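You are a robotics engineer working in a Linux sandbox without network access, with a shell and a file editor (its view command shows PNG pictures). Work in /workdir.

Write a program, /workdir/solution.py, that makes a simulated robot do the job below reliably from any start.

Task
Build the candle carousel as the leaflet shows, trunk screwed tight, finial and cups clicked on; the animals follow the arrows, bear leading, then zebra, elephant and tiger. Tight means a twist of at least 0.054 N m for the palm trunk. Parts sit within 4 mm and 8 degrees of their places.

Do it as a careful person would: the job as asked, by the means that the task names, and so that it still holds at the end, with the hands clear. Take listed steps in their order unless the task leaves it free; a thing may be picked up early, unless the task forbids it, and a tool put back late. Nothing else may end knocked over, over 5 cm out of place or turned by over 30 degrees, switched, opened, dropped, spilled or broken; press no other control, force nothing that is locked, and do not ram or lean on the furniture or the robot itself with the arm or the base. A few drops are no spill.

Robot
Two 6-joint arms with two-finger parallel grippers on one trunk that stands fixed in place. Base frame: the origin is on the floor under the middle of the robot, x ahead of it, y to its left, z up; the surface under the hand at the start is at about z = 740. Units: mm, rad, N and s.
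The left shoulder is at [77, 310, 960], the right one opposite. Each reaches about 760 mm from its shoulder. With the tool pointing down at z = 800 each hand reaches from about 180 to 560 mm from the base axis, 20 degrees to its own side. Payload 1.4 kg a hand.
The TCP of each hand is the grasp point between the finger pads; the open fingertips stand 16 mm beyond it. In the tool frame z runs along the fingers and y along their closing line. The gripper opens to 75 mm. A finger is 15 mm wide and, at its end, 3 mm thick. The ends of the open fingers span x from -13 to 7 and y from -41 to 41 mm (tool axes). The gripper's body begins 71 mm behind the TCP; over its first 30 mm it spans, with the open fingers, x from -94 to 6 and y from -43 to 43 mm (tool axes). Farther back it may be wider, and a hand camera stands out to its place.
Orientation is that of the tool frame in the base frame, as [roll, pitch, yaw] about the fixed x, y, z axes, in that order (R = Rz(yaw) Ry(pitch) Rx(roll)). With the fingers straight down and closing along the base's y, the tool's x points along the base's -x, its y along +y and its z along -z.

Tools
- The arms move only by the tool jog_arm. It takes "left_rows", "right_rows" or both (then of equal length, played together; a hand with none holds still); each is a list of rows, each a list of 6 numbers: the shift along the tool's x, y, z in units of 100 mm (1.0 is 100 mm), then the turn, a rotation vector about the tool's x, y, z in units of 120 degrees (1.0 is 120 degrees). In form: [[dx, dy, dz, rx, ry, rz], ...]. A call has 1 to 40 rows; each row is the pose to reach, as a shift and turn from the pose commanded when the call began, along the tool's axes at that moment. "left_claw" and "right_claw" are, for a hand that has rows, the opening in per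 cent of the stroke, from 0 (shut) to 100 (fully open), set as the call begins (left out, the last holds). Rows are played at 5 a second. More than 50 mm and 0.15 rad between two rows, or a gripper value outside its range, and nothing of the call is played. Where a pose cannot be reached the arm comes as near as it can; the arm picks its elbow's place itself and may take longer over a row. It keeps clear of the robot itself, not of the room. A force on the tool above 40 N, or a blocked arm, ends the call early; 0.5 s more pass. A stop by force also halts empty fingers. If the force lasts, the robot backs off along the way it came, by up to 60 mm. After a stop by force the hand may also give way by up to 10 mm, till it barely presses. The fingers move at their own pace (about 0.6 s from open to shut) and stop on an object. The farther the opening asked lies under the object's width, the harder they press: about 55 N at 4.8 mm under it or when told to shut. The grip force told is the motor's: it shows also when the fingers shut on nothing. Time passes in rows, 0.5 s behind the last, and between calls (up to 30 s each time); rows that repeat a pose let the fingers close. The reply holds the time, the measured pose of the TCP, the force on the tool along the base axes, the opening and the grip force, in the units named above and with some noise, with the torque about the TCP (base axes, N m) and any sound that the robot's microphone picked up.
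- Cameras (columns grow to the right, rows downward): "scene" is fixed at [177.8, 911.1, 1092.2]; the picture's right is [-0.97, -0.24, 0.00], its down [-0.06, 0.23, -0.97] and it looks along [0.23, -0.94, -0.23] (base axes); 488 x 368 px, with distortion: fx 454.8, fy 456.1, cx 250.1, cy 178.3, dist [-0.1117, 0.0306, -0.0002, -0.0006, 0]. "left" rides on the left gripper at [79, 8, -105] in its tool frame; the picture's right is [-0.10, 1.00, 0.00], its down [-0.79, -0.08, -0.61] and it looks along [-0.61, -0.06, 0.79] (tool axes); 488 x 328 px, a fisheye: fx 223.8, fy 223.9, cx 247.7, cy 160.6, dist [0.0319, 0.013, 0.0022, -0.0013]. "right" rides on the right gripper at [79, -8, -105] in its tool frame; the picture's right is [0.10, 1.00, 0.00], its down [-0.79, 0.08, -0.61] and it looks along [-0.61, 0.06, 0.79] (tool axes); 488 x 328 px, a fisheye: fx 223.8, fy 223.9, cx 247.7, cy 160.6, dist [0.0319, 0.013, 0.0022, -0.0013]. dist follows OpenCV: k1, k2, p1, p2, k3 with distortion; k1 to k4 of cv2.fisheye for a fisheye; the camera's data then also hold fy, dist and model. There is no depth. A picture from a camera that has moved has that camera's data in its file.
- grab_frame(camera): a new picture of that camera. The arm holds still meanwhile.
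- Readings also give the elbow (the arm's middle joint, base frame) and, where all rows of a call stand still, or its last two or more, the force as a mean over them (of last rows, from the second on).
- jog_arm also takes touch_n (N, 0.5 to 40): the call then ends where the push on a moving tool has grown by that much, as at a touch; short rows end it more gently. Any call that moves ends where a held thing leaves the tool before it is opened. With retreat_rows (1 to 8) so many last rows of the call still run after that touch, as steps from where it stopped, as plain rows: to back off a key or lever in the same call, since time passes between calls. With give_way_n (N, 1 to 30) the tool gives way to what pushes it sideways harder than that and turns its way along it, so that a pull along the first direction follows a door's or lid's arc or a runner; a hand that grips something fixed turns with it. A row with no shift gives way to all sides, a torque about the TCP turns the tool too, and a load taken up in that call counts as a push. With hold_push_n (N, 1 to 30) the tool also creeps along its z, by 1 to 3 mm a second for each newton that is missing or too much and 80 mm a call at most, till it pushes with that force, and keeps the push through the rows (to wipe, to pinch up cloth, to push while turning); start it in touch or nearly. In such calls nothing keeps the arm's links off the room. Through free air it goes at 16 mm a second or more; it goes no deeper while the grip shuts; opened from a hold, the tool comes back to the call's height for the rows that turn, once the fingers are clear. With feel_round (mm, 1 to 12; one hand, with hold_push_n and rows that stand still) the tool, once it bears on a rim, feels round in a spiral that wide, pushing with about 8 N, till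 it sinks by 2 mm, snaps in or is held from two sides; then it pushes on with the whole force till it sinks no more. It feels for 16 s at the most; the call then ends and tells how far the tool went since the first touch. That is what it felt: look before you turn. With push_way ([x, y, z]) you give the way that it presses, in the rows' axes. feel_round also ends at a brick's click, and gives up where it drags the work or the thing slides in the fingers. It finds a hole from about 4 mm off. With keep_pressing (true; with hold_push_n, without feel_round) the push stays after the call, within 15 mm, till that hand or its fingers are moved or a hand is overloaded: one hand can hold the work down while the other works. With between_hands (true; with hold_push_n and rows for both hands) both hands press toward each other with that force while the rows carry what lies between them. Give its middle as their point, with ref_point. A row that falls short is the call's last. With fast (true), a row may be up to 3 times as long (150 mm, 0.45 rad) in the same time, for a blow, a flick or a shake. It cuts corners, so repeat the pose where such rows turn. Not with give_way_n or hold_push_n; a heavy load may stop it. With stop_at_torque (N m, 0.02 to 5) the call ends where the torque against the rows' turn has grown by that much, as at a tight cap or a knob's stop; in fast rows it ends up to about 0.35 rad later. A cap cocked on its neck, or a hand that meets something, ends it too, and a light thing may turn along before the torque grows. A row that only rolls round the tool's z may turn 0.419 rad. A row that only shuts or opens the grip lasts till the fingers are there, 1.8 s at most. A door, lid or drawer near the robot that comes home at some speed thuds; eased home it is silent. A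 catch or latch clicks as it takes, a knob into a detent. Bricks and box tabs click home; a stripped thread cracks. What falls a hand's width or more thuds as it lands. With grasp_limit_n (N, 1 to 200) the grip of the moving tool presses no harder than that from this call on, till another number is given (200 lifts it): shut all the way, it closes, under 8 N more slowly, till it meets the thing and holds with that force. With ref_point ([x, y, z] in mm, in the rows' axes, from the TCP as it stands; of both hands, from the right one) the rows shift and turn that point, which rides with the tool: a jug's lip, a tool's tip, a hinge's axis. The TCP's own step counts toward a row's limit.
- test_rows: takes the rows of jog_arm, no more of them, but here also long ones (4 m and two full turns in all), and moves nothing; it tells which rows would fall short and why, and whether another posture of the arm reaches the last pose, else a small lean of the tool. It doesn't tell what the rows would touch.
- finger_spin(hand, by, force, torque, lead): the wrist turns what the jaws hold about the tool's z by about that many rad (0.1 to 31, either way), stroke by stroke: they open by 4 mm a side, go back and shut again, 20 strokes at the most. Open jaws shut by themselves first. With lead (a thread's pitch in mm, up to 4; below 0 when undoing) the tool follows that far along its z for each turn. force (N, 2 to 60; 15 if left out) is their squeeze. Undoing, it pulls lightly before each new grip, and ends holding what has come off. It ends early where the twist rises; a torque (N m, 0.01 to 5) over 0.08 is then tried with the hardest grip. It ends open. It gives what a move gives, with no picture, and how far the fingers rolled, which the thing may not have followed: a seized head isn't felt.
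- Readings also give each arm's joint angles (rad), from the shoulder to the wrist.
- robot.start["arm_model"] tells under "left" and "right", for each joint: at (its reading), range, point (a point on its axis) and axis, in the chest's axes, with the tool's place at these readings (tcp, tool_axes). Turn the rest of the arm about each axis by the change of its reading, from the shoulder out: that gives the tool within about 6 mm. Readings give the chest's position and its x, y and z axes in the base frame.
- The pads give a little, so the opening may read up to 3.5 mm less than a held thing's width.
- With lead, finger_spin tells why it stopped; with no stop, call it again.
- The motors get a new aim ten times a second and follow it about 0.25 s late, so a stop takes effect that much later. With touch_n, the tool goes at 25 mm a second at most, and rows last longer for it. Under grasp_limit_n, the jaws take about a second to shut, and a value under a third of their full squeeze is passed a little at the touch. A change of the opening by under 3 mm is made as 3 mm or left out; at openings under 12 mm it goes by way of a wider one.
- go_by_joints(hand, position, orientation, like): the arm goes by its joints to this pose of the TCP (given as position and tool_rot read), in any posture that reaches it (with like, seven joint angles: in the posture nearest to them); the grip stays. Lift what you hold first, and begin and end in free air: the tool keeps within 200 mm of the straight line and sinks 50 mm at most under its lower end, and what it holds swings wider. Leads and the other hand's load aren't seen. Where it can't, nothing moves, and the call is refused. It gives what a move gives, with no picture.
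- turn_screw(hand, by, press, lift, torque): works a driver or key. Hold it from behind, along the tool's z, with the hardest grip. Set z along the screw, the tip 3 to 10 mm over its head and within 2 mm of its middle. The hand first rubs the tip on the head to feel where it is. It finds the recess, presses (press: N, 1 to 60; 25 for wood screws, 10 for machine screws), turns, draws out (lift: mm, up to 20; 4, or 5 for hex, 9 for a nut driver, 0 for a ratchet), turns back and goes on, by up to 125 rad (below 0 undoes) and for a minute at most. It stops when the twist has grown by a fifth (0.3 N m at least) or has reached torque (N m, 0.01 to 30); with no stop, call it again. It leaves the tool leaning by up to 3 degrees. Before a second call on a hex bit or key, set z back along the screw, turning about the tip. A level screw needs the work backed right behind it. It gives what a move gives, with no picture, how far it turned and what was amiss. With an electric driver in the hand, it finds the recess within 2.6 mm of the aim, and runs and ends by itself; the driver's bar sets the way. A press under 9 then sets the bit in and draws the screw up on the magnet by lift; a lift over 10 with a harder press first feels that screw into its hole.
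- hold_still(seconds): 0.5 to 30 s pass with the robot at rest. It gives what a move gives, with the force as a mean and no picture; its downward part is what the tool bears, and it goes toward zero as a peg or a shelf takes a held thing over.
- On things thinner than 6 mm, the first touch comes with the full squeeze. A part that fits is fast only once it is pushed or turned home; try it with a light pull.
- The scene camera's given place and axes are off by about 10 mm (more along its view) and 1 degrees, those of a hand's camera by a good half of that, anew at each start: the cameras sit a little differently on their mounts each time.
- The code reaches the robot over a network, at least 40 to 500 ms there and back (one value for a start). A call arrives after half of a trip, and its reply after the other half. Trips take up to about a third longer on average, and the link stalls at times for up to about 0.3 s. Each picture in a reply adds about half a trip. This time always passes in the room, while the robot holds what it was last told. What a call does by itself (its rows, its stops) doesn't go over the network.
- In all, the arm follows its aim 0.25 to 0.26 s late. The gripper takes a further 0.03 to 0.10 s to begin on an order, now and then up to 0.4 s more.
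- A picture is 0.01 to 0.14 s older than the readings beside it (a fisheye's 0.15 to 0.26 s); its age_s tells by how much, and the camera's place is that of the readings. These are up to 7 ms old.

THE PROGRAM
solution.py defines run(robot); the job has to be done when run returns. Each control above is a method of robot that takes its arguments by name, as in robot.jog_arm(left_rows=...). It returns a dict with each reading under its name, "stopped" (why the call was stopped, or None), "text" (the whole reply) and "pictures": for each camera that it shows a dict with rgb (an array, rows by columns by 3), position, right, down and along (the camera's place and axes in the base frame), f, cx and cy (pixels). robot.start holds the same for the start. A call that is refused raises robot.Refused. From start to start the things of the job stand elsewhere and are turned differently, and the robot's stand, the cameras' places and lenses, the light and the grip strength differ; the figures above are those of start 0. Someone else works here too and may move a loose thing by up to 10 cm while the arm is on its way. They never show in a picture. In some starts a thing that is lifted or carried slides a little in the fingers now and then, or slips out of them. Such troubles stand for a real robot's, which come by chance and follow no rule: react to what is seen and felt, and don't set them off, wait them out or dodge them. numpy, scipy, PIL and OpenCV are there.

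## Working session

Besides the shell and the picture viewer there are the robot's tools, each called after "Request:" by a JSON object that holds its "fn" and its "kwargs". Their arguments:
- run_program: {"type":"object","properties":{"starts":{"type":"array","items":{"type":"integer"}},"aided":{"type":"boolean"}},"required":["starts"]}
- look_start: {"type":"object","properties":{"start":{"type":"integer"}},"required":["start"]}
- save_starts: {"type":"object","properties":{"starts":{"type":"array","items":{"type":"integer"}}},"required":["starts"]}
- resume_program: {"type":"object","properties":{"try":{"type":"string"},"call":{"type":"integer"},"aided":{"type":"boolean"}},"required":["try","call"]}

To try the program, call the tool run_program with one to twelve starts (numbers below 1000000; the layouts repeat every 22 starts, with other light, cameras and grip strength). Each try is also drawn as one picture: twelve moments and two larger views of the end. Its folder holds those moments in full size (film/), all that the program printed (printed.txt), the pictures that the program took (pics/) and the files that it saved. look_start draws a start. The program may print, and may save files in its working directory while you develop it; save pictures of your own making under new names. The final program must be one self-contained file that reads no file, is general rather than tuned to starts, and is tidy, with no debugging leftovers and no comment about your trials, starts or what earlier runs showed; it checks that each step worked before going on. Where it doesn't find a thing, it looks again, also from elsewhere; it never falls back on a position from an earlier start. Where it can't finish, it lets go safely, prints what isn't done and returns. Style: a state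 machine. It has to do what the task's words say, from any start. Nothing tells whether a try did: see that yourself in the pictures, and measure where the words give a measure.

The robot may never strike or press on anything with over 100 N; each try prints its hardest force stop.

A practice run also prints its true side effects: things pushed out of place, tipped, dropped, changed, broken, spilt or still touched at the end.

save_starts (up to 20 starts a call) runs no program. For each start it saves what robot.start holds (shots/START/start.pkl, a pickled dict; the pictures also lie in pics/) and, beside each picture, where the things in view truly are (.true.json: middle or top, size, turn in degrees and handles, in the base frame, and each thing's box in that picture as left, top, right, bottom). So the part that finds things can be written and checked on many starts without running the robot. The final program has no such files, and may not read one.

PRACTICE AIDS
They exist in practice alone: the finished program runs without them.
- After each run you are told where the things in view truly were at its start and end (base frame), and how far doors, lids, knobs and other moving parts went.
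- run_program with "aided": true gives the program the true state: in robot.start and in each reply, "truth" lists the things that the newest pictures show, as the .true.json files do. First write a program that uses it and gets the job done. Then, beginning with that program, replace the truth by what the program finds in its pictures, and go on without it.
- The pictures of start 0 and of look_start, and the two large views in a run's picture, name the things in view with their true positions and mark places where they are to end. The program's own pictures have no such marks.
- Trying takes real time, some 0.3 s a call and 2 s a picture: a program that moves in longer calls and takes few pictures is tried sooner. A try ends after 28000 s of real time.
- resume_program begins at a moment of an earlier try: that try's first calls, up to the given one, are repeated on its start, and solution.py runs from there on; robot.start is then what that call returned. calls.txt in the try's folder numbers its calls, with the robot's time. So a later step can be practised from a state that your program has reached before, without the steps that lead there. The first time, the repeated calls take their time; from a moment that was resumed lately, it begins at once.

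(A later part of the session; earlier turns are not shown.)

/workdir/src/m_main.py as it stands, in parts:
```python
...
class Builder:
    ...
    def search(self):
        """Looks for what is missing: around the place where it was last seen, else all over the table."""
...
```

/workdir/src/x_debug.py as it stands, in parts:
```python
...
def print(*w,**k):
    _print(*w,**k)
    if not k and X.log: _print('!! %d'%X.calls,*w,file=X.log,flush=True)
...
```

```bash
cd /workdir && cat src/e_paint.py src/e_see.py; cat lib.py see.py k5.py
```

```text
# ------------------------------------------------------------------ colours

HUES = np.array([[1 / 3, 1 / 3, 1 / 3], [0.98, -1.26, 0.23], [0, 1, -1]], np.float32)   # lightness, redness, yellowness

# Ranges of these three, counted from the table's own.
PAINTS = {"table": ((-1.2, 0.5), (-0.06, 0.07), (-0.09, 0.09)),
          "white": ((0.0, 1.5), (-0.07, 0.04), (-0.1, -0.02)),
          "grey": ((-1.2, 0.45), (-0.09, 0.02), (-0.25, -0.09)),
          "pine": ((-0.5, 0.6), (0.03, 0.12), (0.12, 0.3)),
          "brass": ((-1.7, 1.0), (-0.15, 0.17), (0.33, 1.8)),
          "brown": ((-1.7, 0.0), (0.14, 0.35), (-0.02, 0.44)),
          "orange": ((-1.4, 0.5), (0.33, 0.53), (0.36, 1.5)),
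          "red": ((-1.5, 0.3), (0.5, 1.5), (-0.1, 0.5)),
          "green": ((-1.7, 0.2), (-1.2, -0.3), (0.15, 1.0))}
PAINT_NUMBER = {paint: k + 1 for k, paint in enumerate(PAINTS)}


def hues(rgb):
    return np.log(rgb.astype(np.float32) + 8) @ HUES.T


def table_hue(shots):
    """The colour of the table in one camera's pictures: the commonest that is nearly grey."""
    points = np.stack(np.meshgrid(np.arange(300, 640, 8.0), np.arange(-440, 220, 8.0), TABLE), -1).reshape(-1, 3)
    seen = np.vstack([hues(sample(s.rgb, s.pixels(points)))[in_view(s, points) & (unit(s.place - points)[:, 2] > 0.45)]
                      for s in shots])
    hue = np.array([0, -0.2, 0.11])
    for width in (0.2, 0.12, 0.07, 0.05):
        hue = np.median(seen[norm((seen - hue)[:, 1:]) < width], 0)
    return hue


def paint_numbers(shot):
    """For each pixel the number of its paint, or 0."""
    if shot.paints is None:
        colours = hues(cv2.GaussianBlur(shot.rgb.astype(np.float32), (0, 0), 0.8)) - shot.calibration.table_hue.astype(np.float32)
        shot.paints = np.zeros(shot.rgb.shape[:2], np.uint8)
        for paint, ranges in PAINTS.items():
            shot.paints[cv2.inRange(colours, *np.transpose(ranges)) > 0] = PAINT_NUMBER[paint]
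        shot.paints[shot.paints == PAINT_NUMBER["table"]] = 0
        smooth = ndimage.gaussian_gradient_magnitude(colours[..., 0], 1.0) < 0.022
        patches, count = ndimage.label(ndimage.binary_opening(smooth & (cv2.inRange(colours, *np.transpose(PAINTS["table"])) > 0),
                                                              iterations=2))
        plain = np.bincount(patches.ravel(), norm(colours[..., 1:]).ravel() < 0.035)
        is_table = (plain > 400) & (plain > 0.25 * np.bincount(patches.ravel())) & (np.arange(count + 1) > 0)
        grown = ndimage.binary_dilation(is_table[patches], iterations=4, mask=norm(colours[..., 1:]) < 0.04)
        shot.paints[grown] = PAINT_NUMBER["table"]
    return shot.paints


def votes(shots, points, numbers=paint_numbers):
    """For each paint the share of the pictures that show it at some points; near and steep views count more."""
    flat = points.reshape(-1, 3).astype(np.float32)
    tally = np.zeros((len(PAINTS) + 1, len(flat)), np.float32)
    for shot in shots:
        sight = flat - shot.place.astype(np.float32)
        weights = (200 * sight[:, 2] / norm(sight) ** 2) ** 2
        rows = np.flatnonzero((weights > 0.03) & (sight[:, 2] < -30))
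        pixels = np.round(shot.lens.pixels(sight[rows] @ shot.axes.astype(np.float32))).astype(int)
        inside = ((pixels >= 0) & (pixels < shot.lens.size)).all(1)
        rows, (u, v) = rows[inside], pixels[inside].T
        tally[numbers(shot)[v, u], rows] += weights[rows] * ~shot.covered[v, u]
    return dict(zip(PAINTS, (tally[1:] / (tally.sum(0) + 0.05)).reshape(-1, *points.shape[:-1])))

# ------------------------------------------------------------ finding things

ANIMALS = ("bear", "zebra", "elephant", "tiger")
PAINTS_OF = {"base": ["brown"], "rack": ["pine"], "turntable": ["pine", "brass"], "fan": ["pine", "red"], "crown": ["green"],
             "trunk": ["brown"], "candle": ["red"], "collar": ["brass"], "finial": ["brass"], "cup": ["brass"],
             "bear": ["brown"], "zebra": ["white"], "elephant": ["grey"], "tiger": ["orange"]}
FALLEN = {"collar": [90], "cup": [67, 108, 180], "finial": [85], "candle": [90], "trunk": [90],
          **{name: [-87, 87] for name in ANIMALS}}   # the tilts, in degrees, at which a part can rest beside upright
TOPS = {"rack": [RACK_TOP, RACK_FLOOR], "base": [BASE_TOP], "turntable": [DISC_TOP]}
FOLDS = {"base": 4, "turntable": 4, "fan": 8, "crown": 6}   # how often a part repeats itself round its axis


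def resting(name, spot, axes, floor=TABLE):
    """A part lying or standing on a floor with its middle over a spot."""
    thing = Thing(name, [0, 0, 0], axes)
    return thing.moved(np.r_[spot[:2] - thing.middle()[:2], floor - thing.bounds()[0][2] - 1])


def is_round(name, axes):
    """Whether a part that rests so looks the same from all sides."""
    return name not in (*ANIMALS, *FOLDS, "rack") and abs(axes[2, 2]) > 0.98


def nearest_shots(shots, point, count):
    seeing = [shot for shot in shots if in_view(shot, point[None])[0]]
    return sorted(seeing, key=lambda shot: norm(shot.place - point))[:count]


def floors_at(spot, things):
    """The heights on which something could rest at a spot."""
    floors, bare = [], True
    for thing in things:
        if thing.name in TOPS:
            gap = thing.distance(np.array([[*spot[:2], thing.position[2] + 6]]), 10)[0]
            floors += [thing.position[2] + top for top in TOPS[thing.name] if gap < 5]
            bare &= gap > -5
    return floors + [TABLE] * bool(bare)


@cache
def template(name, tilt):
    """Points on top of a resting part, and points in a band around it."""
    thing = resting(name, np.zeros(2), rot_x(np.radians(tilt)), 0.0)
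    low, high = thing.bounds()
    cell = np.sqrt(np.prod((high - low)[:2])) / 10
    pad = 3 * cell + 4
    grid = np.stack(np.meshgrid(*(np.arange(a - pad, b + pad, cell) for a, b in zip(low[:2], high)),
                                np.arange(1, high[2], 1.5), indexing="ij"), -1)
    inside = thing.distance(grid.reshape(-1, 3), 5).reshape(grid.shape[:3]) < 0.8
    tops = np.concatenate([grid[:, :, 0, :2], (inside * grid[..., 2]).max(2, keepdims=True) - 2], -1)
    off = ndimage.distance_transform_edt(~inside.any(2)) * cell
    band = tops[(off > 3) & (off < 4 + 2 * cell)]
    band[:, 2] = np.median(tops[off == 0, 2])
    return tops[off == 0], band


def silhouette(shot, things):
    mask = np.zeros(shot.rgb.shape[:2], np.uint8)
    for thing in things:
        for skin in thing.shape.skins:
            cv2.fillConvexPoly(mask, np.int32(16 * cv2.convexHull(np.float32(shot.pixels(thing.point(skin))))), 1, shift=4)
    return mask


def overlap(thing, shots):
    """How well a thing's outline and the patch of its paint cover each other in some pictures, from 0 to 1."""
    shares = []
    for shot in shots:
        outline = silhouette(shot, [thing])
        around = cv2.distanceTransform(1 - outline, cv2.DIST_L2, 3) < 0.4 * np.sqrt(outline.sum())
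        painted = sum(paint_numbers(shot) == PAINT_NUMBER[paint] for paint in PAINTS_OF[thing.name]).astype(np.uint8)
        painted = cv2.erode(cv2.dilate(painted, disc(3)), disc(2))[around & ~shot.covered] > 0
        inside = outline[around & ~shot.covered] > 0
        shares.append((painted & inside).sum() / max((painted | inside).sum(), 1))
    return np.median(shares) if shares else 0.0


class Chart:
    """Which paints the pictures agree on, over a patch of the table and at several heights."""

    CELL = np.array([3.0, 3.0, 8.0])

    def __init__(self, shots, low, high):
        self.shots = shots
        self.corner = np.r_[low, TABLE + 5]
        self.grid = np.stack(np.meshgrid(*map(np.arange, self.corner, np.r_[high, TABLE + 62], self.CELL), indexing="ij"), -1)
        self.votes = votes(shots, self.grid)

    def covers(self, point):
        return (point[:2] > self.corner[:2] + 15).all() and (point[:2] < self.grid[-1, -1, 0, :2] - 15).all()

    def field(self, name, known):
        """The votes for a part's paints, but for those that known things account for."""
        field = sum(self.votes[paint] for paint in PAINTS_OF[name])
        for thing in known:
            if set(PAINTS_OF[thing.name]) & set(PAINTS_OF[name]):
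                outline = cv2.convexHull(((thing.point(thing.shape.skin) - self.corner) / self.CELL)[:, 1::-1].round().astype(np.int32))
                field[ndimage.binary_dilation(cv2.fillConvexPoly(np.zeros(field.shape[:2], np.uint8), outline, 1))] = 0
        return field

    def peaks(self, field, size, count):
        """The middles of the strongest patches of some size."""
        blur = [size / 4 / self.CELL[0]] * 2 + [0]
        height = (ndimage.gaussian_filter(field, blur) - ndimage.gaussian_filter(field, np.multiply(blur, 2.2))).max(2)
        top = (height == ndimage.maximum_filter(height, int(size / self.CELL[0]) | 1)) & (height > 0.04)
        return self.grid[top][np.argsort(-height[top])[:count], 0]

    def poses(self, name, field, spot, known):
        """The ways a part could rest near a spot, each with how well the paints bear it out."""
        rng, found = np.random.default_rng(0), []
        for tilt in [0] + FALLEN.get(name, []):
            on, band = template(name, tilt)
            points, size = np.vstack([on, band]), np.ptp(on[:, :2])
            weights = np.r_[np.full(len(on), 1 / len(on)), np.full(len(band), -1 / len(band))]
            yaws = [0.0] if is_round(name, rot_x(np.radians(tilt))) or name in FOLDS else QUARTERS
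            for floor in floors_at(spot, known):
                for yaw in yaws:
                    best = np.r_[spot[:2], yaw]
                    for spread in (1.0, 0.4, 0.15):
                        tries = best + spread * rng.uniform(-1, 1, (100, 3)) * [size / 4, size / 4, 0.7 * (len(yaws) > 1)]
                        places = points @ rot_z(tries[:, 2]).mT + np.insert(tries[:, None, :2], 2, floor, axis=2)
                        cells = np.clip(np.round((places - self.corner) / self.CELL).astype(int), 0, np.array(field.shape) - 1)
                        scores = field[tuple(np.moveaxis(cells, -1, 0))] @ weights
                        best = tries[scores.argmax()]
                    pose = resting(name, best, rot_z(best[2]) @ rot_x(np.radians(tilt)), floor)
                    found.append((scores.max() * (1 if (tilt == 0) != (name == "finial") else 0.7), pose))
        return sorted(found, key=lambda pair: -pair[0])

    def find(self, names, known, rise=0.5):
        """The parts of these names that can be made out beside the known things."""
        sightings = []
        for name in dict.fromkeys(names):
            field = self.field(name, known)
            alike = sum(PAINTS_OF[other] == PAINTS_OF[name] for other in names)
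            size = np.sqrt(np.prod(np.ptp(template(name, 0)[0][:, :2], axis=0)))
            spots = [self.poses(name, field, spot, known)[:4] for spot in self.peaks(field, size, alike + 10)]
            for poses in sorted(spots, key=lambda poses: -poses[0][0])[:alike + 3]:
                if name in FOLDS:
                    poses = [(poses[0][0], poses[0][1].moved(axes=rot_z(yaw))) for yaw in np.arange(0, 2 * np.pi / FOLDS[name], 0.2)]
                for score, pose in poses:
                    if score > max(0.7 * poses[0][0], 0.4 * max(other[0][0] for other in spots), 0.1):
                        prior = doubt(2.5, 0.0 if is_round(name, pose.axes) else 0.07 if name in (*FOLDS, "rack") else 0.2, rise)
                        shots = nearest_shots(self.shots, pose.middle(), 6)
                        seen = fit(pose, shots, prior, known)
                        seen.floor = pose.bounds()[0][2] + 1
                        seen.score = overlap(seen, shots)
                        seen.merit = seen.match + seen.score - 0.1 * (pose.axes[2, 2] < 0.98 and name != "finial")
                        sightings.append(seen)
        self.sightings = sightings  # DBG
        return assign(names, [seen for seen in sightings if seen.match > 0.4])


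def assign(names, sightings):
    """The best choice of one sighting for each name, no two of them at one place."""
    places = []
    for seen in sorted(sightings, key=lambda seen: -seen.merit):
        place = next((p for p in places if norm((p[0].middle() - seen.middle())[:2]) < 17), None)
        if place is None:
            places.append(place := [])
        place.append(seen)
    table = [[next((seen for seen in place if seen.name == name), None) for place in places] for name in names]
    gains = np.array([[max(seen.merit - 0.9, 0) if seen else 0 for seen in row] for row in table])
    return [table[i][j] for i, j in zip(*optimize.linear_sum_assignment(gains, maximize=True)) if gains[i, j] > 0]


def refit_all(things, shots, rise):
    for thing in things:
        prior = doubt(2, 0.0 if is_round(thing.name, thing.axes) else 0.05, rise)
        thing.take(fit(thing, nearest_shots(shots, thing.middle(), 8), prior, [t for t in things if t is not thing]))


def level_by(things, shots, calibrations):
    """Levels the arms' frames by where things were found to rest, and sets those on their floors."""
    floors = np.array([thing.floor for thing in things])
    feet = np.array([[*thing.middle()[:2], thing.bounds()[0][2] + 1] for thing in things])
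    level(shots, calibrations, feet - np.outer(floors - TABLE, UP))
    for thing in things:
        thing.position = thing.position + (thing.floor - thing.bounds()[0][2] - 1) * UP
    refit_all(things, shots, 0.3)


class Clutter:
    """Whatever the pictures show on and beside the table that is no part of the job."""

    CELL, LOW_THINGS = 6.0, 130.0
    CORNER, END = np.array([60.0, -690.0, TABLE + 2]), np.array([900.0, 660.0, TABLE + 480])

    def __init__(self, shots, things):
        def numbers(shot):
            return np.where(cv2.dilate(silhouette(shot, things), disc(4)), PAINT_NUMBER["table"], paint_numbers(shot))

        xs, ys, zs = map(np.arange, self.CORNER, self.END, [self.CELL] * 3)
        levels = np.arange(0, 170, 12.0)
        seen = votes(shots, np.stack(np.meshgrid(xs, ys, zs[0] + levels, indexing="ij"), -1), numbers)
        through = seen.pop("table")
        bare = through[..., 0] > 0.3
        front = np.argmax(bare[:, np.abs(ys) < 400].mean(1) > 0.7)
        wall = np.argmax(bare[front + 5:front + 65].mean(0) > 0.5)
        self.front = xs[front]
        taken = ndimage.binary_opening(~bare, np.ones((3, 3)), border_value=1)
        taken[:front + 3] = taken[:, :wall + 2] = False
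        blobs, count = ndimage.label(taken)
        taken &= (ndimage.mean(sum(seen.values())[..., 0], blobs, range(count + 1)) > 0.15)[blobs]
        blocked = np.cumprod(through < 0.4, 2).sum(2) * taken
        tall = ndimage.binary_opening(blocked == len(levels), np.ones((5, 5)), border_value=1) & taken
        tall &= (xs > self.front + 390)[:, None]
        tall = ndimage.binary_propagation(tall & (xs > self.front + 520)[:, None], mask=tall)
        self.heights = ndimage.grey_dilation(np.minimum(12.0 * blocked, self.LOW_THINGS), 3)
        self.heights[ndimage.binary_dilation(tall, iterations=2, mask=taken)] = self.heights[:, :wall] = np.inf
        self.field = np.float32(ndimage.distance_transform_edt(zs - TABLE > self.heights[..., None]) - 0.5) * self.CELL

    def distance(self, points, limit):
        cells = ((points - self.CORNER) / self.CELL).clip(0, np.array(self.field.shape) - 1).T
        distance = self.field[tuple(np.int32(cells + 0.5))].astype(float)
        near = distance < limit + self.CELL
        distance[near] = ndimage.map_coordinates(self.field, cells[:, near], order=1)
        return np.minimum(distance, limit)
import pickle,sys,numpy as np,cv2
exec(''.join(open('/workdir/src/'+f).read() for f in sorted(f for f in __import__('os').listdir('/workdir/src') if f.endswith('.py'))))
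RACK_CANDLES = np.array([[x, 25.0, RACK_FLOOR] for x in (-102.5, -52.5, -2.5, 47.5)])
from viz import *
import json,glob
np.set_printoptions(precision=2,suppress=True,linewidth=190)
def load(run):
    d=pickle.load(open(f'/workdir/runs/{run}/shots.pkl','rb')); c=pickle.load(open(f'/workdir/runs/{run}/cal.pkl','rb'))
    cals={}
    for s in SIDES:
        cals[s]=Calibration(s); v=c[s].get('values',np.zeros(15)); cals[s].values[:len(v)]=v
    lens={}
    for s in SIDES:
        j=json.load(open((sorted(glob.glob(f'/workdir/runs/{run}/pics/*_{s}.json'))+[f'/workdir/start0/pics/000_{s}.json'])[0]))
        j['rgb']=d[0]['rgb']; lens[s]=Lens(j)
    o=[]
    for x in d:
        sh=Shot(x['rgb'],lens[x['side']],cals[x['side']],x['joints'],x['width']); sh.slack=x['slack']; sh.locate(); sh.tag=x['tag']; sh.truth=x['truth']; o.append(sh)
    return o,cals

SC=np.r_[[1e3]*6,1,1,1,[1e3]*3,1,1,1,1e3,1e3]
def load_old(run):
    L=pickle.load(open('/workdir/runs/'+run+'/log.pkl','rb')); cal={s:Calibration(s) for s in SIDES}; shots=[]; play={s:0 for s in SIDES}; lastq={}
    for r in L:
        if 'cmd' in r:
            s=r['cmd'][0]; q0=(1 if s=='right' else -1)*r[s+'_joint angles'][0]; w=r[s+'_width']
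            play[s]=np.clip(play[s]-(q0-lastq.get(s,q0)),-PLAY,PLAY); lastq[s]=q0
        elif r['tag'] in('cal','claw'):
            s=list(r['pictures'])[0]; p=r['pictures'][s]; q=joints_of_picture(s,p); q[0]+=play[s]
            shots.append(Shot(p['rgb'],Lens(p),cal[s],q,w)); shots[-1].truth=r.get('truth'); shots[-1].tag=r['tag']
    return shots,cal

def overlay(s,things,half=None,px=380,others=(),dots=True):
    t=things[0]; half=half or norm(np.ptp(t.shape.box,axis=0))*0.55; p=t.middle(); sc=px/2/half
    d=unit(p-s.place); ex=unit(np.cross(d,UP)); ey=np.cross(ex,d)
    im=plane_view(s.rgb,s.pixels,p,ex,ey,(-half,half),(-half,half),sc,0)
    for t in things if dots else []:
        P,_,_=visible_edges(s,t,[o for o in list(things)+list(others) if o is not t]); v=P-s.place; Q=s.place+v*(norm(p-s.place)/(v@d))[:,None]-p
        for u,w in zip((Q@ex+half)*sc,(half-Q@ey)*sc): cv2.circle(im,(int(u*8),int(w*8)),6,(255,255,0),-1,cv2.LINE_AA,3)
    return im
def truth_things(T):
    o=[]
    for t in T:
        n=t['name'].split()[-1]; R=rot_z(np.radians(t['yaw'])); th=Thing(n,[0,0,0],R)
        c=th.shape.box.mean(0)
        if n in('bear','zebra','elephant','tiger'): x=th.shape.solids[1].outline[:,0]; c[0]=(x.min()+x.max())/2
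        th.position=np.array(t['centre'])-R@c
        if not t['tilt']: th.position[2]=t['foot_top_z'][0]
        th.tilt=t['tilt']; o.append(th)
    C=sorted([t for t in o if t.name=='candle'],key=lambda t:t.position[0])
    if len(C)==4 and all(abs(t.position[2]-748)<1 for t in C):
        R=rot_z(bearing(C[3].position-C[0].position)); r=Thing('rack',np.mean([t.position for t in C],0)-R@RACK_CANDLES.mean(0),R); r.tilt=0; o.append(r)
    return o
def all_truth(S):
    T={}
    for s in S:
        for t in s.truth or []: T[(t['name'],tuple(t['centre']))]=t
    return list(T.values())
def best_shots(S,t,n=6):
    p=t.middle(); o=[s for s in S if in_view(s,p[None])[0]]; o.sort(key=lambda s:norm(s.place-p)); return o[:n]
def load_cal(run,upto=None):
    import os
    f=f'/workdir/runs/{run}/d{upto}.pkl'; S,c=load(run); n=upto or sum(s.tag=='cal' for s in S)
    if os.path.exists(f):
        v,sl=pickle.load(open(f,'rb'))
        for s in SIDES: c[s].values=v[s]; v[s][6:9]=v[s][6:9]@MOUNT[s][1]
        for s,x in zip(S,sl): s.slack=x
    else:
        for s in S: s.slack=np.zeros(6); s.locate()
        calibrate(S[:n],[c['right'],c['left']]); pickle.dump(({s:c[s].values for s in SIDES},[s.slack for s in S]),open(f,'wb'))
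    for s in S: s.locate(); s.covered=hand_mask(s,s,3)
    return S,c
RUNS=[f'040_start{n}' for n in range(44,55)]+[f'041_start{n}' for n in range(55,66)]
def mosaic(S,z=750.,step=1.):
    xs=np.arange(900,120,-step); ys=np.arange(620,-620,-step); P=np.stack(np.broadcast_arrays(xs[:,None],ys[None],z),-1)
    best=np.zeros(P.shape[:2]); im=np.zeros(P.shape,np.uint8)
    for s in S:
        v=s.place-P; q=unit(v)[...,2]**4/norm(v)*in_view(s,P); m=q>best; best[m]=q[m]; im[m]=sample(s.rgb,s.pixels(P))[m]
    im=np.ascontiguousarray(im[...,::-1])
    for x in range(200,900,100): im[int((900-x)/step),::6]=(255,255,0); cv2.putText(im,str(x),(2,int((900-x)/step)),0,.4,(0,255,255))
    for y in range(-600,601,100): im[::6,int((620-y)/step)]=(255,255,0); cv2.putText(im,str(y),(int((620-y)/step),im.shape[0]-4),0,.4,(0,255,255))
    return im
def load_all(k):
    S,c=load_cal(RUNS[k])
    for side in SIDES: c[side].table_hue=table_hue([s for s in S if s.side==side])
    return S,c
PAL=np.array([[0,0,0],[110,110,110],[255,255,255],[255,120,60],[160,220,240],[0,220,255],[30,60,130],[0,128,255],[0,0,255],[0,200,0]],np.uint8)
def load_found(k):
    S,c=load_all(k); K,V=pickle.load(open(f'/workdir/runs/{RUNS[k]}/found.pkl','rb'))
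    for s,v in zip(SIDES,V): c[s].values=v; v[6:9]=v[6:9]@MOUNT[s][1]
    for s in S: s.locate()
    o=[]
    for d in K: t=Thing(d['name'],d['position']); vars(t).update(d); o.append(t)
    return S,c,o

class Rec:
    """the shots of a harness run, by call number"""
    def __init__(s,run):
        s.dir=glob.glob(f'/workdir/runs/*{run}')[-1] if not run.startswith('0') else f'/workdir/runs/{run}'
        s.dir=sorted(glob.glob(f'/workdir/runs/*_start{run}'))[-1] if run.isdigit() else s.dir
        s.d,c=pickle.load(open(s.dir+'/shots2.pkl','rb')); s.cal={}; s.lens={}
        for side in SIDES:
            s.cal[side]=Calibration(side); vars(s.cal[side]).update(c[side])
            if os.path.basename(s.dir)<'049': s.cal[side].values[6:9]=s.cal[side].values[6:9]@MOUNT[side][1]
            j=json.load(open((sorted(glob.glob(f'{s.dir}/pics/*_{side}.json')))[0])); j['rgb']=np.zeros((328,488,3)); s.lens[side]=Lens(j)
        s.by={x['call']:x for x in s.d}
    def shot(s,call):
        x=s.by[call]; sh=Shot(np.load(f'{s.dir}/s{call:03d}.npy'),s.lens[x['side']],s.cal[x['side']],x['joints'],x['width']); sh.call=call; sh.truth=x['truth']; sh.tag=x['tag']
        sh.things=[Thing(*t) for t in x['things']]; sh.held=None
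        if x['held']: sh.held=Thing(x['held']['name'],x['held']['position'],x['held']['axes'])
        return sh
    def before(s,call,n): return [s.shot(c) for c in sorted(c for c in s.by if c<=call)[-n:]]
    def room(s,call):
        k=max(int(os.path.basename(f)[1:-4]) for f in glob.glob(s.dir+'/m*.pkl') if int(os.path.basename(f)[1:-4])<=call)
        class L: pass
        arms=[Arm(L,side) for side in SIDES]; room=Room(arms); restore(room,pickle.load(open(f'{s.dir}/m{k}.pkl','rb'))); return room
def label(im,t):
    im=np.ascontiguousarray(im); cv2.putText(im,str(t),(4,14),0,.5,(0,0,0),3); cv2.putText(im,str(t),(4,14),0,.5,(255,255,255),1); return im
# see.py run name call n [call n ...] : close-ups round the believed thing, with full pictures
from lib import *
R=Rec(sys.argv[1]); name=sys.argv[2]; ims=[]
for a in sys.argv[3:]:
    c,n=(a.split(':')+['3'])[:2]
    for s in R.before(int(c),int(n)):
        if name=='full': ims.append(label(s.rgb[...,::-1],s.call)); continue
        T=[t for t in s.things if t.name==name]+([s.held] if s.held is not None and s.held.name==name else []); T.sort(key=lambda t:norm(t.position-s.tcp))
        if T: ims.append(label(overlay(s,T[:1],half=max(35,norm(np.ptp(T[0].shape.box,axis=0))*0.7),px=300),s.call))
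sheet('v/a.png',ims,3 if name=='full' else 6 if len(ims)>9 else 3)
from k3 import *
# believed (as logged at the next shot) vs. truth
R=Rec(sys.argv[1])
L=open(R.dir+'/log.txt').read().split('\n')
for l in L:
    w=l.split()
    if len(w)>2 and (w[1] in('peck','aligned','watched') or w[1:3]==['in','hand'] and 'views 0' not in l): print(l[:170])
```

```bash
cd /workdir && for s in 88 89 90 91 92 93 94 95 96 97 98 99; do echo "== $s: $(grep -c 'peck' runs/053_start$s/log.txt) pecks, $(grep -c 'MISS' runs/053_start$s/log.txt) miss; $(tail -1 runs/053_start$s/log.txt)"; grep -E '^!!' runs/053_start$s/log.txt | cut -c1-110 | head -30; done
```

```text
== 88: 27 pecks, 18 miss;   1268 END t2304 cpu122
!! 200 pick: the right hand fell short
!! 458 insert: the elephant does not go in
!! 643 insert: the elephant does not go in
!! 1002 look_again: the fan is not where it was
!! 1268 not done: fan, finial, cup, cup, cup, cup, candle, candle, candle, candle
== 89: 19 pecks, 6 miss;   1009 END t1397 cpu93
!! 882 pick: the cup is not where it was
!! 897 pick: the cup is not where it was
!! 919 pick: the fingers shut to 0 mm on the cup
!! 927 pick: the cup is not where it was
!! 996 plan: the cup is out of reach
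!! 997 plan: the cup is out of reach
!! 998 plan: the cup is out of reach
!! 999 plan: the cup is out of reach
!! 1000 plan: the cup is out of reach
!! 1001 plan: the cup is out of reach
!! 1002 plan: the cup is out of reach
!! 1003 plan: the cup is out of reach
!! 1004 plan: the cup is out of reach
!! 1005 plan: the cup is out of reach
!! 1006 plan: the cup is out of reach
!! 1007 plan: the cup is out of reach
!! 1009 not done: cup, candle, candle, candle, candle
== 90: 1 pecks, 0 miss;   788 END t1710 cpu130
!! 121 insert: stopped in row 5 (right hand): the held thing left the tool; the commanded pose is now the meas
!! 122 the turntable has slipped out of the fingers
!! 216 pick: the turntable is not where it was
!! 285 pick: the turntable is not where it was
!! 378 pick: the turntable is not where it was
!! 395 pick: the turntable is not where it was
!! 540 pick: the turntable is not where it was
!! 633 pick: the turntable is not where it was
!! 702 pick: the turntable is not where it was
!! 788 not done: turntable, bear, zebra, elephant, tiger, trunk, crown, fan, finial, cup, cup, cup, cup, candl
== 91: 38 pecks, 20 miss;   1600 END t2351 cpu150
!! 421 verify: the turntable is not where it was
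!! 440 pick: the trunk is not where it was
!! 770 click: the finial is not where it was
!! 789 click: the finial is not where it was
!! 1091 insert: stopped in row 9 (right hand): the held thing left the tool; the commanded pose is now the mea
!! 1092 the cup has slipped out of the fingers
!! 1233 click: the fingers shut to 0 mm on the cup
!! 1240 click: the cup is not where it was
!! 1491 verify: the cup is not where it was
!! 1600 the carousel is built
== 92: 32 pecks, 19 miss;   1403 END t2117 cpu144
!! 582 pick: no room for the right hand at the finial
!! 588 pick: no room for the right hand at the finial
!! 680 insert: stopped in row 5 (left hand): the held thing left the tool; the commanded pose is now the measu
!! 681 the cup has slipped out of the fingers
!! 856 insert: the cup does not go in
!! 1029 insert: the cup does not go in
!! 1391 plan: no hand can bring the cup to its place
!! 1392 plan: no hand can bring the cup to its place
!! 1393 plan: no hand can bring the cup to its place
!! 1394 plan: no hand can bring the cup to its place
!! 1395 plan: no hand can bring the cup to its place
!! 1396 plan: no hand can bring the cup to its place
!! 1397 plan: no hand can bring the cup to its place
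!! 1398 plan: no hand can bring the cup to its place
!! 1399 plan: no hand can bring the cup to its place
!! 1400 plan: no hand can bring the cup to its place
!! 1401 plan: no hand can bring the cup to its place
!! 1403 not done: cup, candle, candle, candle, candle
== 93: 15 pecks, 7 miss;   909 END t1657 cpu97
!! 644 look_again: the crown is not where it was
!! 909 not done: crown, fan, finial, cup, cup, cup, cup, candle, candle, candle, candle
== 94: 53 pecks, 35 miss;   1884 END t2837 cpu175
!! 1044 insert: the cup does not go in
!! 1207 insert: no room for the left hand at the cup
!! 1602 insert: the candle does not go in
!! 1819 insert: the candle does not go in
!! 1884 the carousel is built
== 95: 45 pecks, 27 miss;   1618 END t2472 cpu156
!! 871 insert: the cup does not go in
!! 1328 insert: the candle does not go in
!! 1618 the carousel is built
== 96: 4 pecks, 0 miss;   467 END t833 cpu75
!! 232 pick: the elephant is not where it was
!! 251 pick: no room for the left hand at the elephant
!! 264 pick: no room for the left hand at the elephant
!! 274 pick: the elephant is not where it was
!! 467 not done: elephant, tiger, trunk, crown, fan, finial, cup, cup, cup, cup, candle, candle, candle, candl
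== 97: 34 pecks, 16 miss;   1357 END t2193 cpu127
!! 861 insert: the cup does not go in
!! 1357 the carousel is built
== 98: 49 pecks, 31 miss;   1693 END t3122 cpu154
!! 161 insert: the left hand fell short
!! 350 insert: no room for the left hand at the elephant
!! 897 insert: the cup does not go in
!! 1058 insert: the cup does not go in
!! 1084 insert: stopped in row 7 (left hand): the held thing left the tool; the commanded pose is now the meas
!! 1085 the cup has slipped out of the fingers
!! 1693 the carousel is built
== 99: 5 pecks, 0 miss;   351 END t570 cpu77
!! 294 pick: the right hand fell short
!! 313 set_down: the right hand fell short
!! 316 recover: the right hand fell short
!! 319 recover: the right hand fell short
!! 322 recover: the right hand fell short
!! 325 recover: the right hand fell short
!! 328 recover: the right hand fell short
!! 331 recover: the right hand fell short
!! 334 recover: the right hand fell short
!! 337 recover: the right hand fell short
!! 340 recover: the right hand fell short
!! 343 recover: the right hand fell short
!! 345 finish: the right hand fell short
!! 351 not done: tiger, trunk, crown, fan, finial, cup, cup, cup, cup, candle, candle, candle, candle
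```

```bash
cd /workdir && cat > pk.py <<'E'
import sys,re,numpy as np
np.set_printoptions(precision=1,suppress=True,linewidth=200)
for run in sys.argv[1:]:
    print('==',run)
    for l in open(f'runs/{run}/log.txt'):
        w=l.split()
        if len(w)>2 and w[1]=='peck':
            v=[np.array([float(x) for x in m.replace(',',' ').split()]) for m in re.findall(r'\[([^\]]*)\]',l)]
            off,bef,to,F=v[:4]
            if len(v)>5:
                tilt=re.search(r'\|T \[[^\]]*\] (\S+)',l).group(1)
                print(w[0].rjust(5),w[2].ljust(9),w[3].rjust(8),'off',off[:2],'bef',bef,'to',to,'T',v[4],'tilt',tilt,'T-B',v[4]-v[5],w[-1])
            else: print(l.strip())
E
python3 pk.py 053_start94 053_start97 | grep -vE 'collar|turntable|trunk|crown|fan'
```

```text
== 053_start94
  223 bear        -21/20 off [0. 0.] bef [-0.7 -0.6  3.7] to [ 0.6  0.1 -6.6] T [494. -80. 796.] tilt 2 T-B [-2.   1.7 -0.5] IN
  286 zebra        68/15 off [0. 0.] bef [ 0.1 -0.4  4.1] to [-0.1 -0.1 -8.1] T [ 517. -126.  800.] tilt 0 T-B [ 2.9  2.4 -0.1] IN
  326 elephant     -21/5 off [0. 0.] bef [ 1.2 -0.2  4.7] to [-0.4 -0.4 -6.6] T [ 471. -149.  798.] tilt 0 T-B [ 2.2 -0.1 -1.2] IN
  398 tiger        68/11 off [0. 0.] bef [-0.8 -0.4  3.2] to [ 0.9  1.1 -0.7] T [ 450. -101.  801.] tilt 6 T-B [ 1.6 -0.4 -1.3] MISS
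  417 tiger         68/5 off [0. 0.] bef [0.5 0.7 3.4] to [-0.6  0.  -6.9] T [ 449. -103.  795.] tilt 1 T-B [ 1.8 -0.7 -1.3] IN
  737 finial      -40/93 off [0. 0.] bef [-0.9 -0.4  0.7] to [ 0.1 -0.8 -6.8] T [ 484. -117.  944.] tilt 2 T-B [ 1.7 -0.5 -0.7] IN
  794 cup          39/54 off [0. 0.] bef [ 0.8 -0.5  2.9] to [ 0.6  0.6 -3. ] T [271.  14. 755.] tilt 0 T-B [-154.8  183.8  -24.1] MISS
  810 cup          39/55 off [0. 0.] bef [0.  0.4 3.5] to [-0.3  1.2 -3.5] T [271.  14. 755.] tilt 0 T-B [-154.3  183.2  -23.2] MISS
  829 cup          39/56 off [1. 0.] bef [-0.5 -0.9  2. ] to [ 1.9  0.1 -1.5] T [271.  14. 755.] tilt 0 T-B [-158.   184.5  -25.3] MISS
  860 cup          29/65 off [ 0.1 -1.6] bef [-0.2  1.2  3.7] to [-0.3  1.2 -7.7] T [271.  14. 755.] tilt 0 T-B [-154.9  184.8  -18.9] IN
  912 cup         -50/53 off [0. 0.] bef [-0.3  0.   3.1] to [-0.3  0.  -1.7] T [271.  14. 755.] tilt 0 T-B [-157.    74.1  -25.3] MISS
  931 cup         -40/52 off [0. 0.] bef [-0.4 -0.6  2.3] to [-0.1  0.6 -2.3] T [271.  14. 755.] tilt 0 T-B [-156.8   73.5  -24.5] MISS
  950 cup         -40/52 off [1. 0.] bef [-0.8  0.1  2.5] to [-0.4 -0.1 -2. ] T [271.  14. 755.] tilt 0 T-B [-157.2   74.3  -25. ] MISS
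  969 cup         -40/52 off [-1.   0.9] bef [ 0.1 -0.2  3.2] to [ 0.4 -0.4 -2.7] T [271.  14. 755.] tilt 0 T-B [-156.2   73.6  -24.3] MISS
  986 cup         -40/52 off [ 0.1 -1.6] bef [-0.  -0.4  3.9] to [ 2.3 -4.6 -0.1] T [271.  14. 755.] tilt 0 T-B [-158.9   80.4  -26.9] MISS
 1005 cup         -40/51 off [1.2 1.5] bef [1.  1.  2.2] to [-0.6 -0.5 -2. ] T [271.  14. 755.] tilt 0 T-B [-157.    73.2  -25.2] MISS
 1024 cup         -40/52 off [-2.2 -0.4] bef [-0.6 -0.   1.3] to [ 4.2 -4.8 -0.7] T [271.  14. 755.] tilt 0 T-B [-158.8   79.4  -26.5] MISS
 1043 cup         -40/52 off [ 2.1 -1.3] bef [-0.4 -1.   3. ] to [ 3.3 -3.9 -0.6] T [271.  14. 755.] tilt 0 T-B [-162.2   79.2  -26.3] MISS
 1091 cup         -40/56 off [0. 0.] bef [0.4 0.2 1.6] to [ 0.6 -0.8 -7.3] T [271.  14. 755.] tilt 0 T-B [-156.3   74.   -19.4] IN
 1156 cup        -90/-37 off [0. 0.] bef [0.2 0.1 2.8] to [ 0.5  0.3 -5.8] T [ 539. -170.  775.] tilt 2 T-B [ 1.   3.4 -0.9] IN
 1254 cup        -100/59 off [0. 0.] bef [-2.3  0.9  1.1] to [-1.4 -0.6 -2.5] T [ 538. -170.  773.] tilt 0 T-B [   1.7 -108.1   -6.5] MISS
 1273 cup        -100/60 off [0. 0.] bef [ 0.8 -0.2  8.3] to [-0.2 -0.3 -2.1] T [ 538. -170.  773.] tilt 0 T-B [   0.  -109.6   -6.8] MISS
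 1292 cup        -100/58 off [1. 0.] bef [-1.9  0.3  3.2] to [-0.7  0.2 -8.2] T [ 538. -170.  773.] tilt 0 T-B [  -0.6 -110.2   -1. ] IN
 1371 candle      -48/54 off [0. 0.] bef [0.4 1.9 2.2] to [  0.3   1.1 -11.6] T [428. -60. 808.] tilt 1 T-B [-0.1 -1.1  0.2] IN
 1414 candle       30/60 off [0. 0.] bef [ 1.4 -0.7  3.6] to [ 1.5 -0.5 -1.7] T [ 429. -170.  818.] tilt 1 T-B [1.7 0.7 0.4] MISS
 1432 candle       30/60 off [0. 0.] bef [0.  0.1 4.2] to [ -0.8  -0.2 -11.1] T [ 427. -170.  808.] tilt 0 T-B [ 2.8  1.1 -0.4] IN
 1475 candle      -89/64 off [0. 0.] bef [-1.8  1.4 -0.8] to [ 0.6  0.3 -2.3] T [539. -61. 817.] tilt 1 T-B [ 0.4 -0.8 -0.1] MISS
 1491 candle      -89/64 off [0. 0.] bef [0.  0.1 3.6] to [ 1.1 -1.3 -0.6] T [539. -62. 819.] tilt 0 T-B [-0.3 -0.2  0.5] MISS
 1512 candle      -90/63 off [1. 0.] bef [1.7 1.4 0.5] to [ 3.4 -1.7 -0.6] T [543. -63. 819.] tilt 1 T-B [ 0.1 -0.4  0.7] MISS
 1530 candle      -90/64 off [-1.   0.9] bef [-0.1 -0.3  2.3] to [ 0.9 -1.1 -3. ] T [538. -61. 817.] tilt 1 T-B [-0.4 -0.6  0.6] MISS
 1549 candle      -90/64 off [ 0.1 -1.6] bef [ 2.7 -1.1  7. ] to [ 2.1 -1.8 -0.9] T [541. -65. 819.] tilt 1 T-B [-0.1 -0.6  0.9] MISS
 1566 candle      -90/63 off [1.2 1.5] bef [0.  0.3 2.5] to [ 0.6 -0.4 -1.2] T [540. -60. 819.] tilt 1 T-B [-0.3 -0.5  1.1] MISS
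 1584 candle      -90/64 off [-2.2 -0.4] bef [-0.2  0.   2.1] to [ 2.3 -2.7 -0.3] T [538. -65. 819.] tilt 1 T-B [-0.3 -1.5  0.2] MISS
 1601 candle      -90/63 off [ 2.1 -1.3] bef [-0.4 -0.1  2.4] to [-0.3 -0.3 -1.7] T [540. -62. 819.] tilt 1 T-B [0.5 0.1 1.5] MISS
 1647 candle       90/65 off [0. 0.] bef [1.6 0.3 5. ] to [-0.5 -1.  -8.4] T [ 538. -170.  810.] tilt 0 T-B [ 2.8  2.8 -0.1] IN
 1686 candle      -89/64 off [0. 0.] bef [-0.1  0.1  3.7] to [-0.4 -0.6 -3.3] T [538. -61. 817.] tilt 1 T-B [ 0.7 -0.8  1.1] MISS
 1705 candle      -89/64 off [0. 0.] bef [ 1.8 -0.5  4.9] to [ 1.6 -0.4 -1.9] T [539. -62. 818.] tilt 0 T-B [-1.  -1.2  0.7] MISS
 1724 candle      -89/65 off [1. 0.] bef [-0.6 -0.2  3.9] to [-0.6  0.4 -3.8] T [539. -61. 816.] tilt 0 T-B [ 0.9 -2.3  0. ] MISS
 1743 candle      -89/66 off [-1.   0.9] bef [1.2 1.3 3.8] to [ 2.  -0.  -2.5] T [539. -61. 818.] tilt 1 T-B [ 0.4 -2.4  1. ] MISS
 1761 candle      -89/66 off [ 0.1 -1.6] bef [0.2 0.5 3. ] to [ 2.6 -1.9 -0. ] T [541. -64. 819.] tilt 1 T-B [-0.1 -1.6 -0.5] MISS
 1780 candle      -89/66 off [1.2 1.5] bef [-0.3  0.2  3.5] to [-0.5 -0.6 -0.6] T [537. -62. 819.] tilt 0 T-B [-1.5 -3.6  0.3] MISS
 1799 candle      -89/66 off [-2.2 -0.4] bef [ 1.2 -0.2  3.6] to [ 1.5 -0.5 -0.8] T [537. -62. 819.] tilt 1 T-B [-0.9 -0.6  0.5] MISS
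 1818 candle      -89/65 off [ 2.1 -1.3] bef [ 0.6 -0.5  3. ] to [ 3.1 -2.  -1. ] T [543. -64. 819.] tilt 1 T-B [-0.7 -1.8  0.5] MISS
 1861 candle      -89/64 off [0. 0.] bef [ 0.  -0.7  2.4] to [  1.1   0.5 -11.3] T [539. -60. 808.] tilt 0 T-B [ 0.1 -1.7 -0.2] IN
== 053_start97
  178 bear         61/41 off [0. 0.] bef [0.5 0.2 3.5] to [ 1.4 -0.2 -7.4] T [ 566. -180.  796.] tilt 1 T-B [2.5 2.8 0.6] IN
  217 zebra       -27/24 off [0. 0.] bef [0.2 0.5 2.6] to [-0.1  0.4 -7.4] T [ 517. -197.  800.] tilt 2 T-B [ 1.9 -1.6 -0.7] IN
  258 elephant      61/3 off [0. 0.] bef [-0.5 -0.1  3.1] to [-0.3 -0.6 -1.7] T [ 499. -150.  804.] tilt 2 T-B [ 0.2 -2.5  0.7] MISS
  277 elephant      62/2 off [0. 0.] bef [1.  0.3 5. ] to [-0.3  1.1 -6.9] T [ 500. -150.  798.] tilt 2 T-B [ 0.8 -3.4 -0.4] IN
  316 tiger       -27/20 off [0. 0.] bef [-0.9 -0.5  3.4] to [-0.9  0.5 -7. ] T [ 550. -133.  796.] tilt 1 T-B [ 1.  -1.   0.1] IN
  622 finial      -46/68 off [0. 0.] bef [ 1.2 -0.4  3.9] to [ 1.6 -1.1 -6.8] T [ 535. -165.  943.] tilt 1 T-B [ 2.9  0.1 -2. ] IN
  680 cup          40/51 off [0. 0.] bef [-0.1 -0.1  3.8] to [ 0.4 -0.5 -8.1] T [348.  28. 755.] tilt 0 T-B [-127.7  249.2  -18.3] IN
  738 cup         -29/58 off [0. 0.] bef [ 0.4 -1.8  4.4] to [ 0.3  0.  -1. ] T [572.  91. 755.] tilt 0 T-B [ 95.6 200.8 -25.3] MISS
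  757 cup         -30/56 off [0. 0.] bef [0.9 0.  3.6] to [-0.  -0.5 -2.8] T [348.  28. 755.] tilt 0 T-B [-127.5  137.9  -24. ] MISS
  773 cup         -39/55 off [1. 0.] bef [0.1 0.2 3.7] to [ 2.9 -3.  -0.1] T [572.  91. 755.] tilt 0 T-B [ 91.8 203.4 -26.7] MISS
  789 cup         -40/58 off [-1.   0.9] bef [0.1 0.1 2.2] to [ 1.2 -0.6 -1.5] T [348.  28. 755.] tilt 0 T-B [-128.1  137.   -25.2] MISS
  808 cup         -30/56 off [ 0.1 -1.6] bef [0.7 0.7 2.7] to [ 0.3  0.5 -1.2] T [572.  91. 755.] tilt 0 T-B [ 95.7 201.3 -25.3] MISS
  825 cup         -40/56 off [1.2 1.5] bef [-0.5  0.2  2.8] to [ 3.1 -3.1  0.2] T [572.  91. 755.] tilt 0 T-B [ 91.4 202.1 -26.8] MISS
  841 cup         -39/56 off [-2.2 -0.4] bef [-0.1 -0.3  3.1] to [ 1.7 -1.  -0.4] T [348.  28. 755.] tilt 0 T-B [-127.4  138.9  -26.1] MISS
  860 cup         -40/56 off [ 2.1 -1.3] bef [-0.2  0.7  1.3] to [ 3.  -4.  -0.4] T [348.  28. 755.] tilt 0 T-B [-133.4  143.2  -26.5] MISS
  906 cup         -30/56 off [0. 0.] bef [ 0.5 -0.1  3.7] to [ 1.8 -1.5 -1. ] T [348.  28. 755.] tilt 0 T-B [-130.   138.7  -25.7] MISS
  923 cup         -39/59 off [0. 0.] bef [0.1 0.2 3.6] to [-0.6 -0.4 -7.4] T [348.  28. 755.] tilt 0 T-B [-127.2  137.7  -19.2] IN
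 1007 cup        -99/-39 off [0. 0.] bef [0.1 0.1 2.4] to [-0.1  0.1 -7.9] T [ 588. -220.  774.] tilt 1 T-B [0.9 2.2 0.3] IN
 1060 cup        130/-33 off [0. 0.] bef [-0.7  0.3  1.1] to [-0.3 -0.  -3.7] T [ 587. -221.  773.] tilt 0 T-B [   3.2 -112.    -5.2] MISS
 1078 cup        130/-34 off [0. 0.] bef [-0.3 -0.1  4.2] to [-0.1 -0.4 -7.6] T [ 587. -221.  773.] tilt 0 T-B [   3.2 -110.9   -0.6] IN
 1131 candle      -39/56 off [0. 0.] bef [1.  0.6 3.5] to [ 3.3 -2.  -0.2] T [ 481. -112.  819.] tilt 4 T-B [ 2.  -0.1 -0.4] MISS
 1150 candle      -39/54 off [0. 0.] bef [0.5 0.6 1.3] to [ -0.1   0.1 -11. ] T [ 477. -110.  807.] tilt 1 T-B [ 1.8 -0.5 -1.1] IN
 1195 candle       40/55 off [0. 0.] bef [-0.6  0.3  1.7] to [ 1.6  1.3 -2.5] T [ 478. -220.  817.] tilt 1 T-B [ 1.5 -0.6  0.6] MISS
 1214 candle       40/55 off [0. 0.] bef [-0.3  0.4  2.3] to [ 1.7  1.2 -1.7] T [ 478. -219.  818.] tilt 1 T-B [1.7 0.2 0.8] MISS
 1231 candle       40/55 off [1. 0.] bef [0.2 0.2 2.5] to [ 0.7  0.8 -3.1] T [ 478. -221.  816.] tilt 1 T-B [ 1.4 -1.3  0.2] MISS
 1250 candle       40/55 off [-1.   0.9] bef [1.1 0.  3.3] to [ 0.7 -0.  -9. ] T [ 476. -221.  810.] tilt 0 T-B [ 1.5 -0.9  0.5] IN
 1292 candle      -79/64 off [0. 0.] bef [ 0.1 -0.   2.6] to [ -0.1  -0.8 -11.2] T [ 587. -111.  807.] tilt 0 T-B [ 0.6  0.2 -0.2] IN
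 1337 candle     -99/-35 off [0. 0.] bef [-0.2 -0.5  2.8] to [ 0.  -0.5 -9.5] T [ 587. -220.  810.] tilt 0 T-B [0.  1.8 0.6] IN
```

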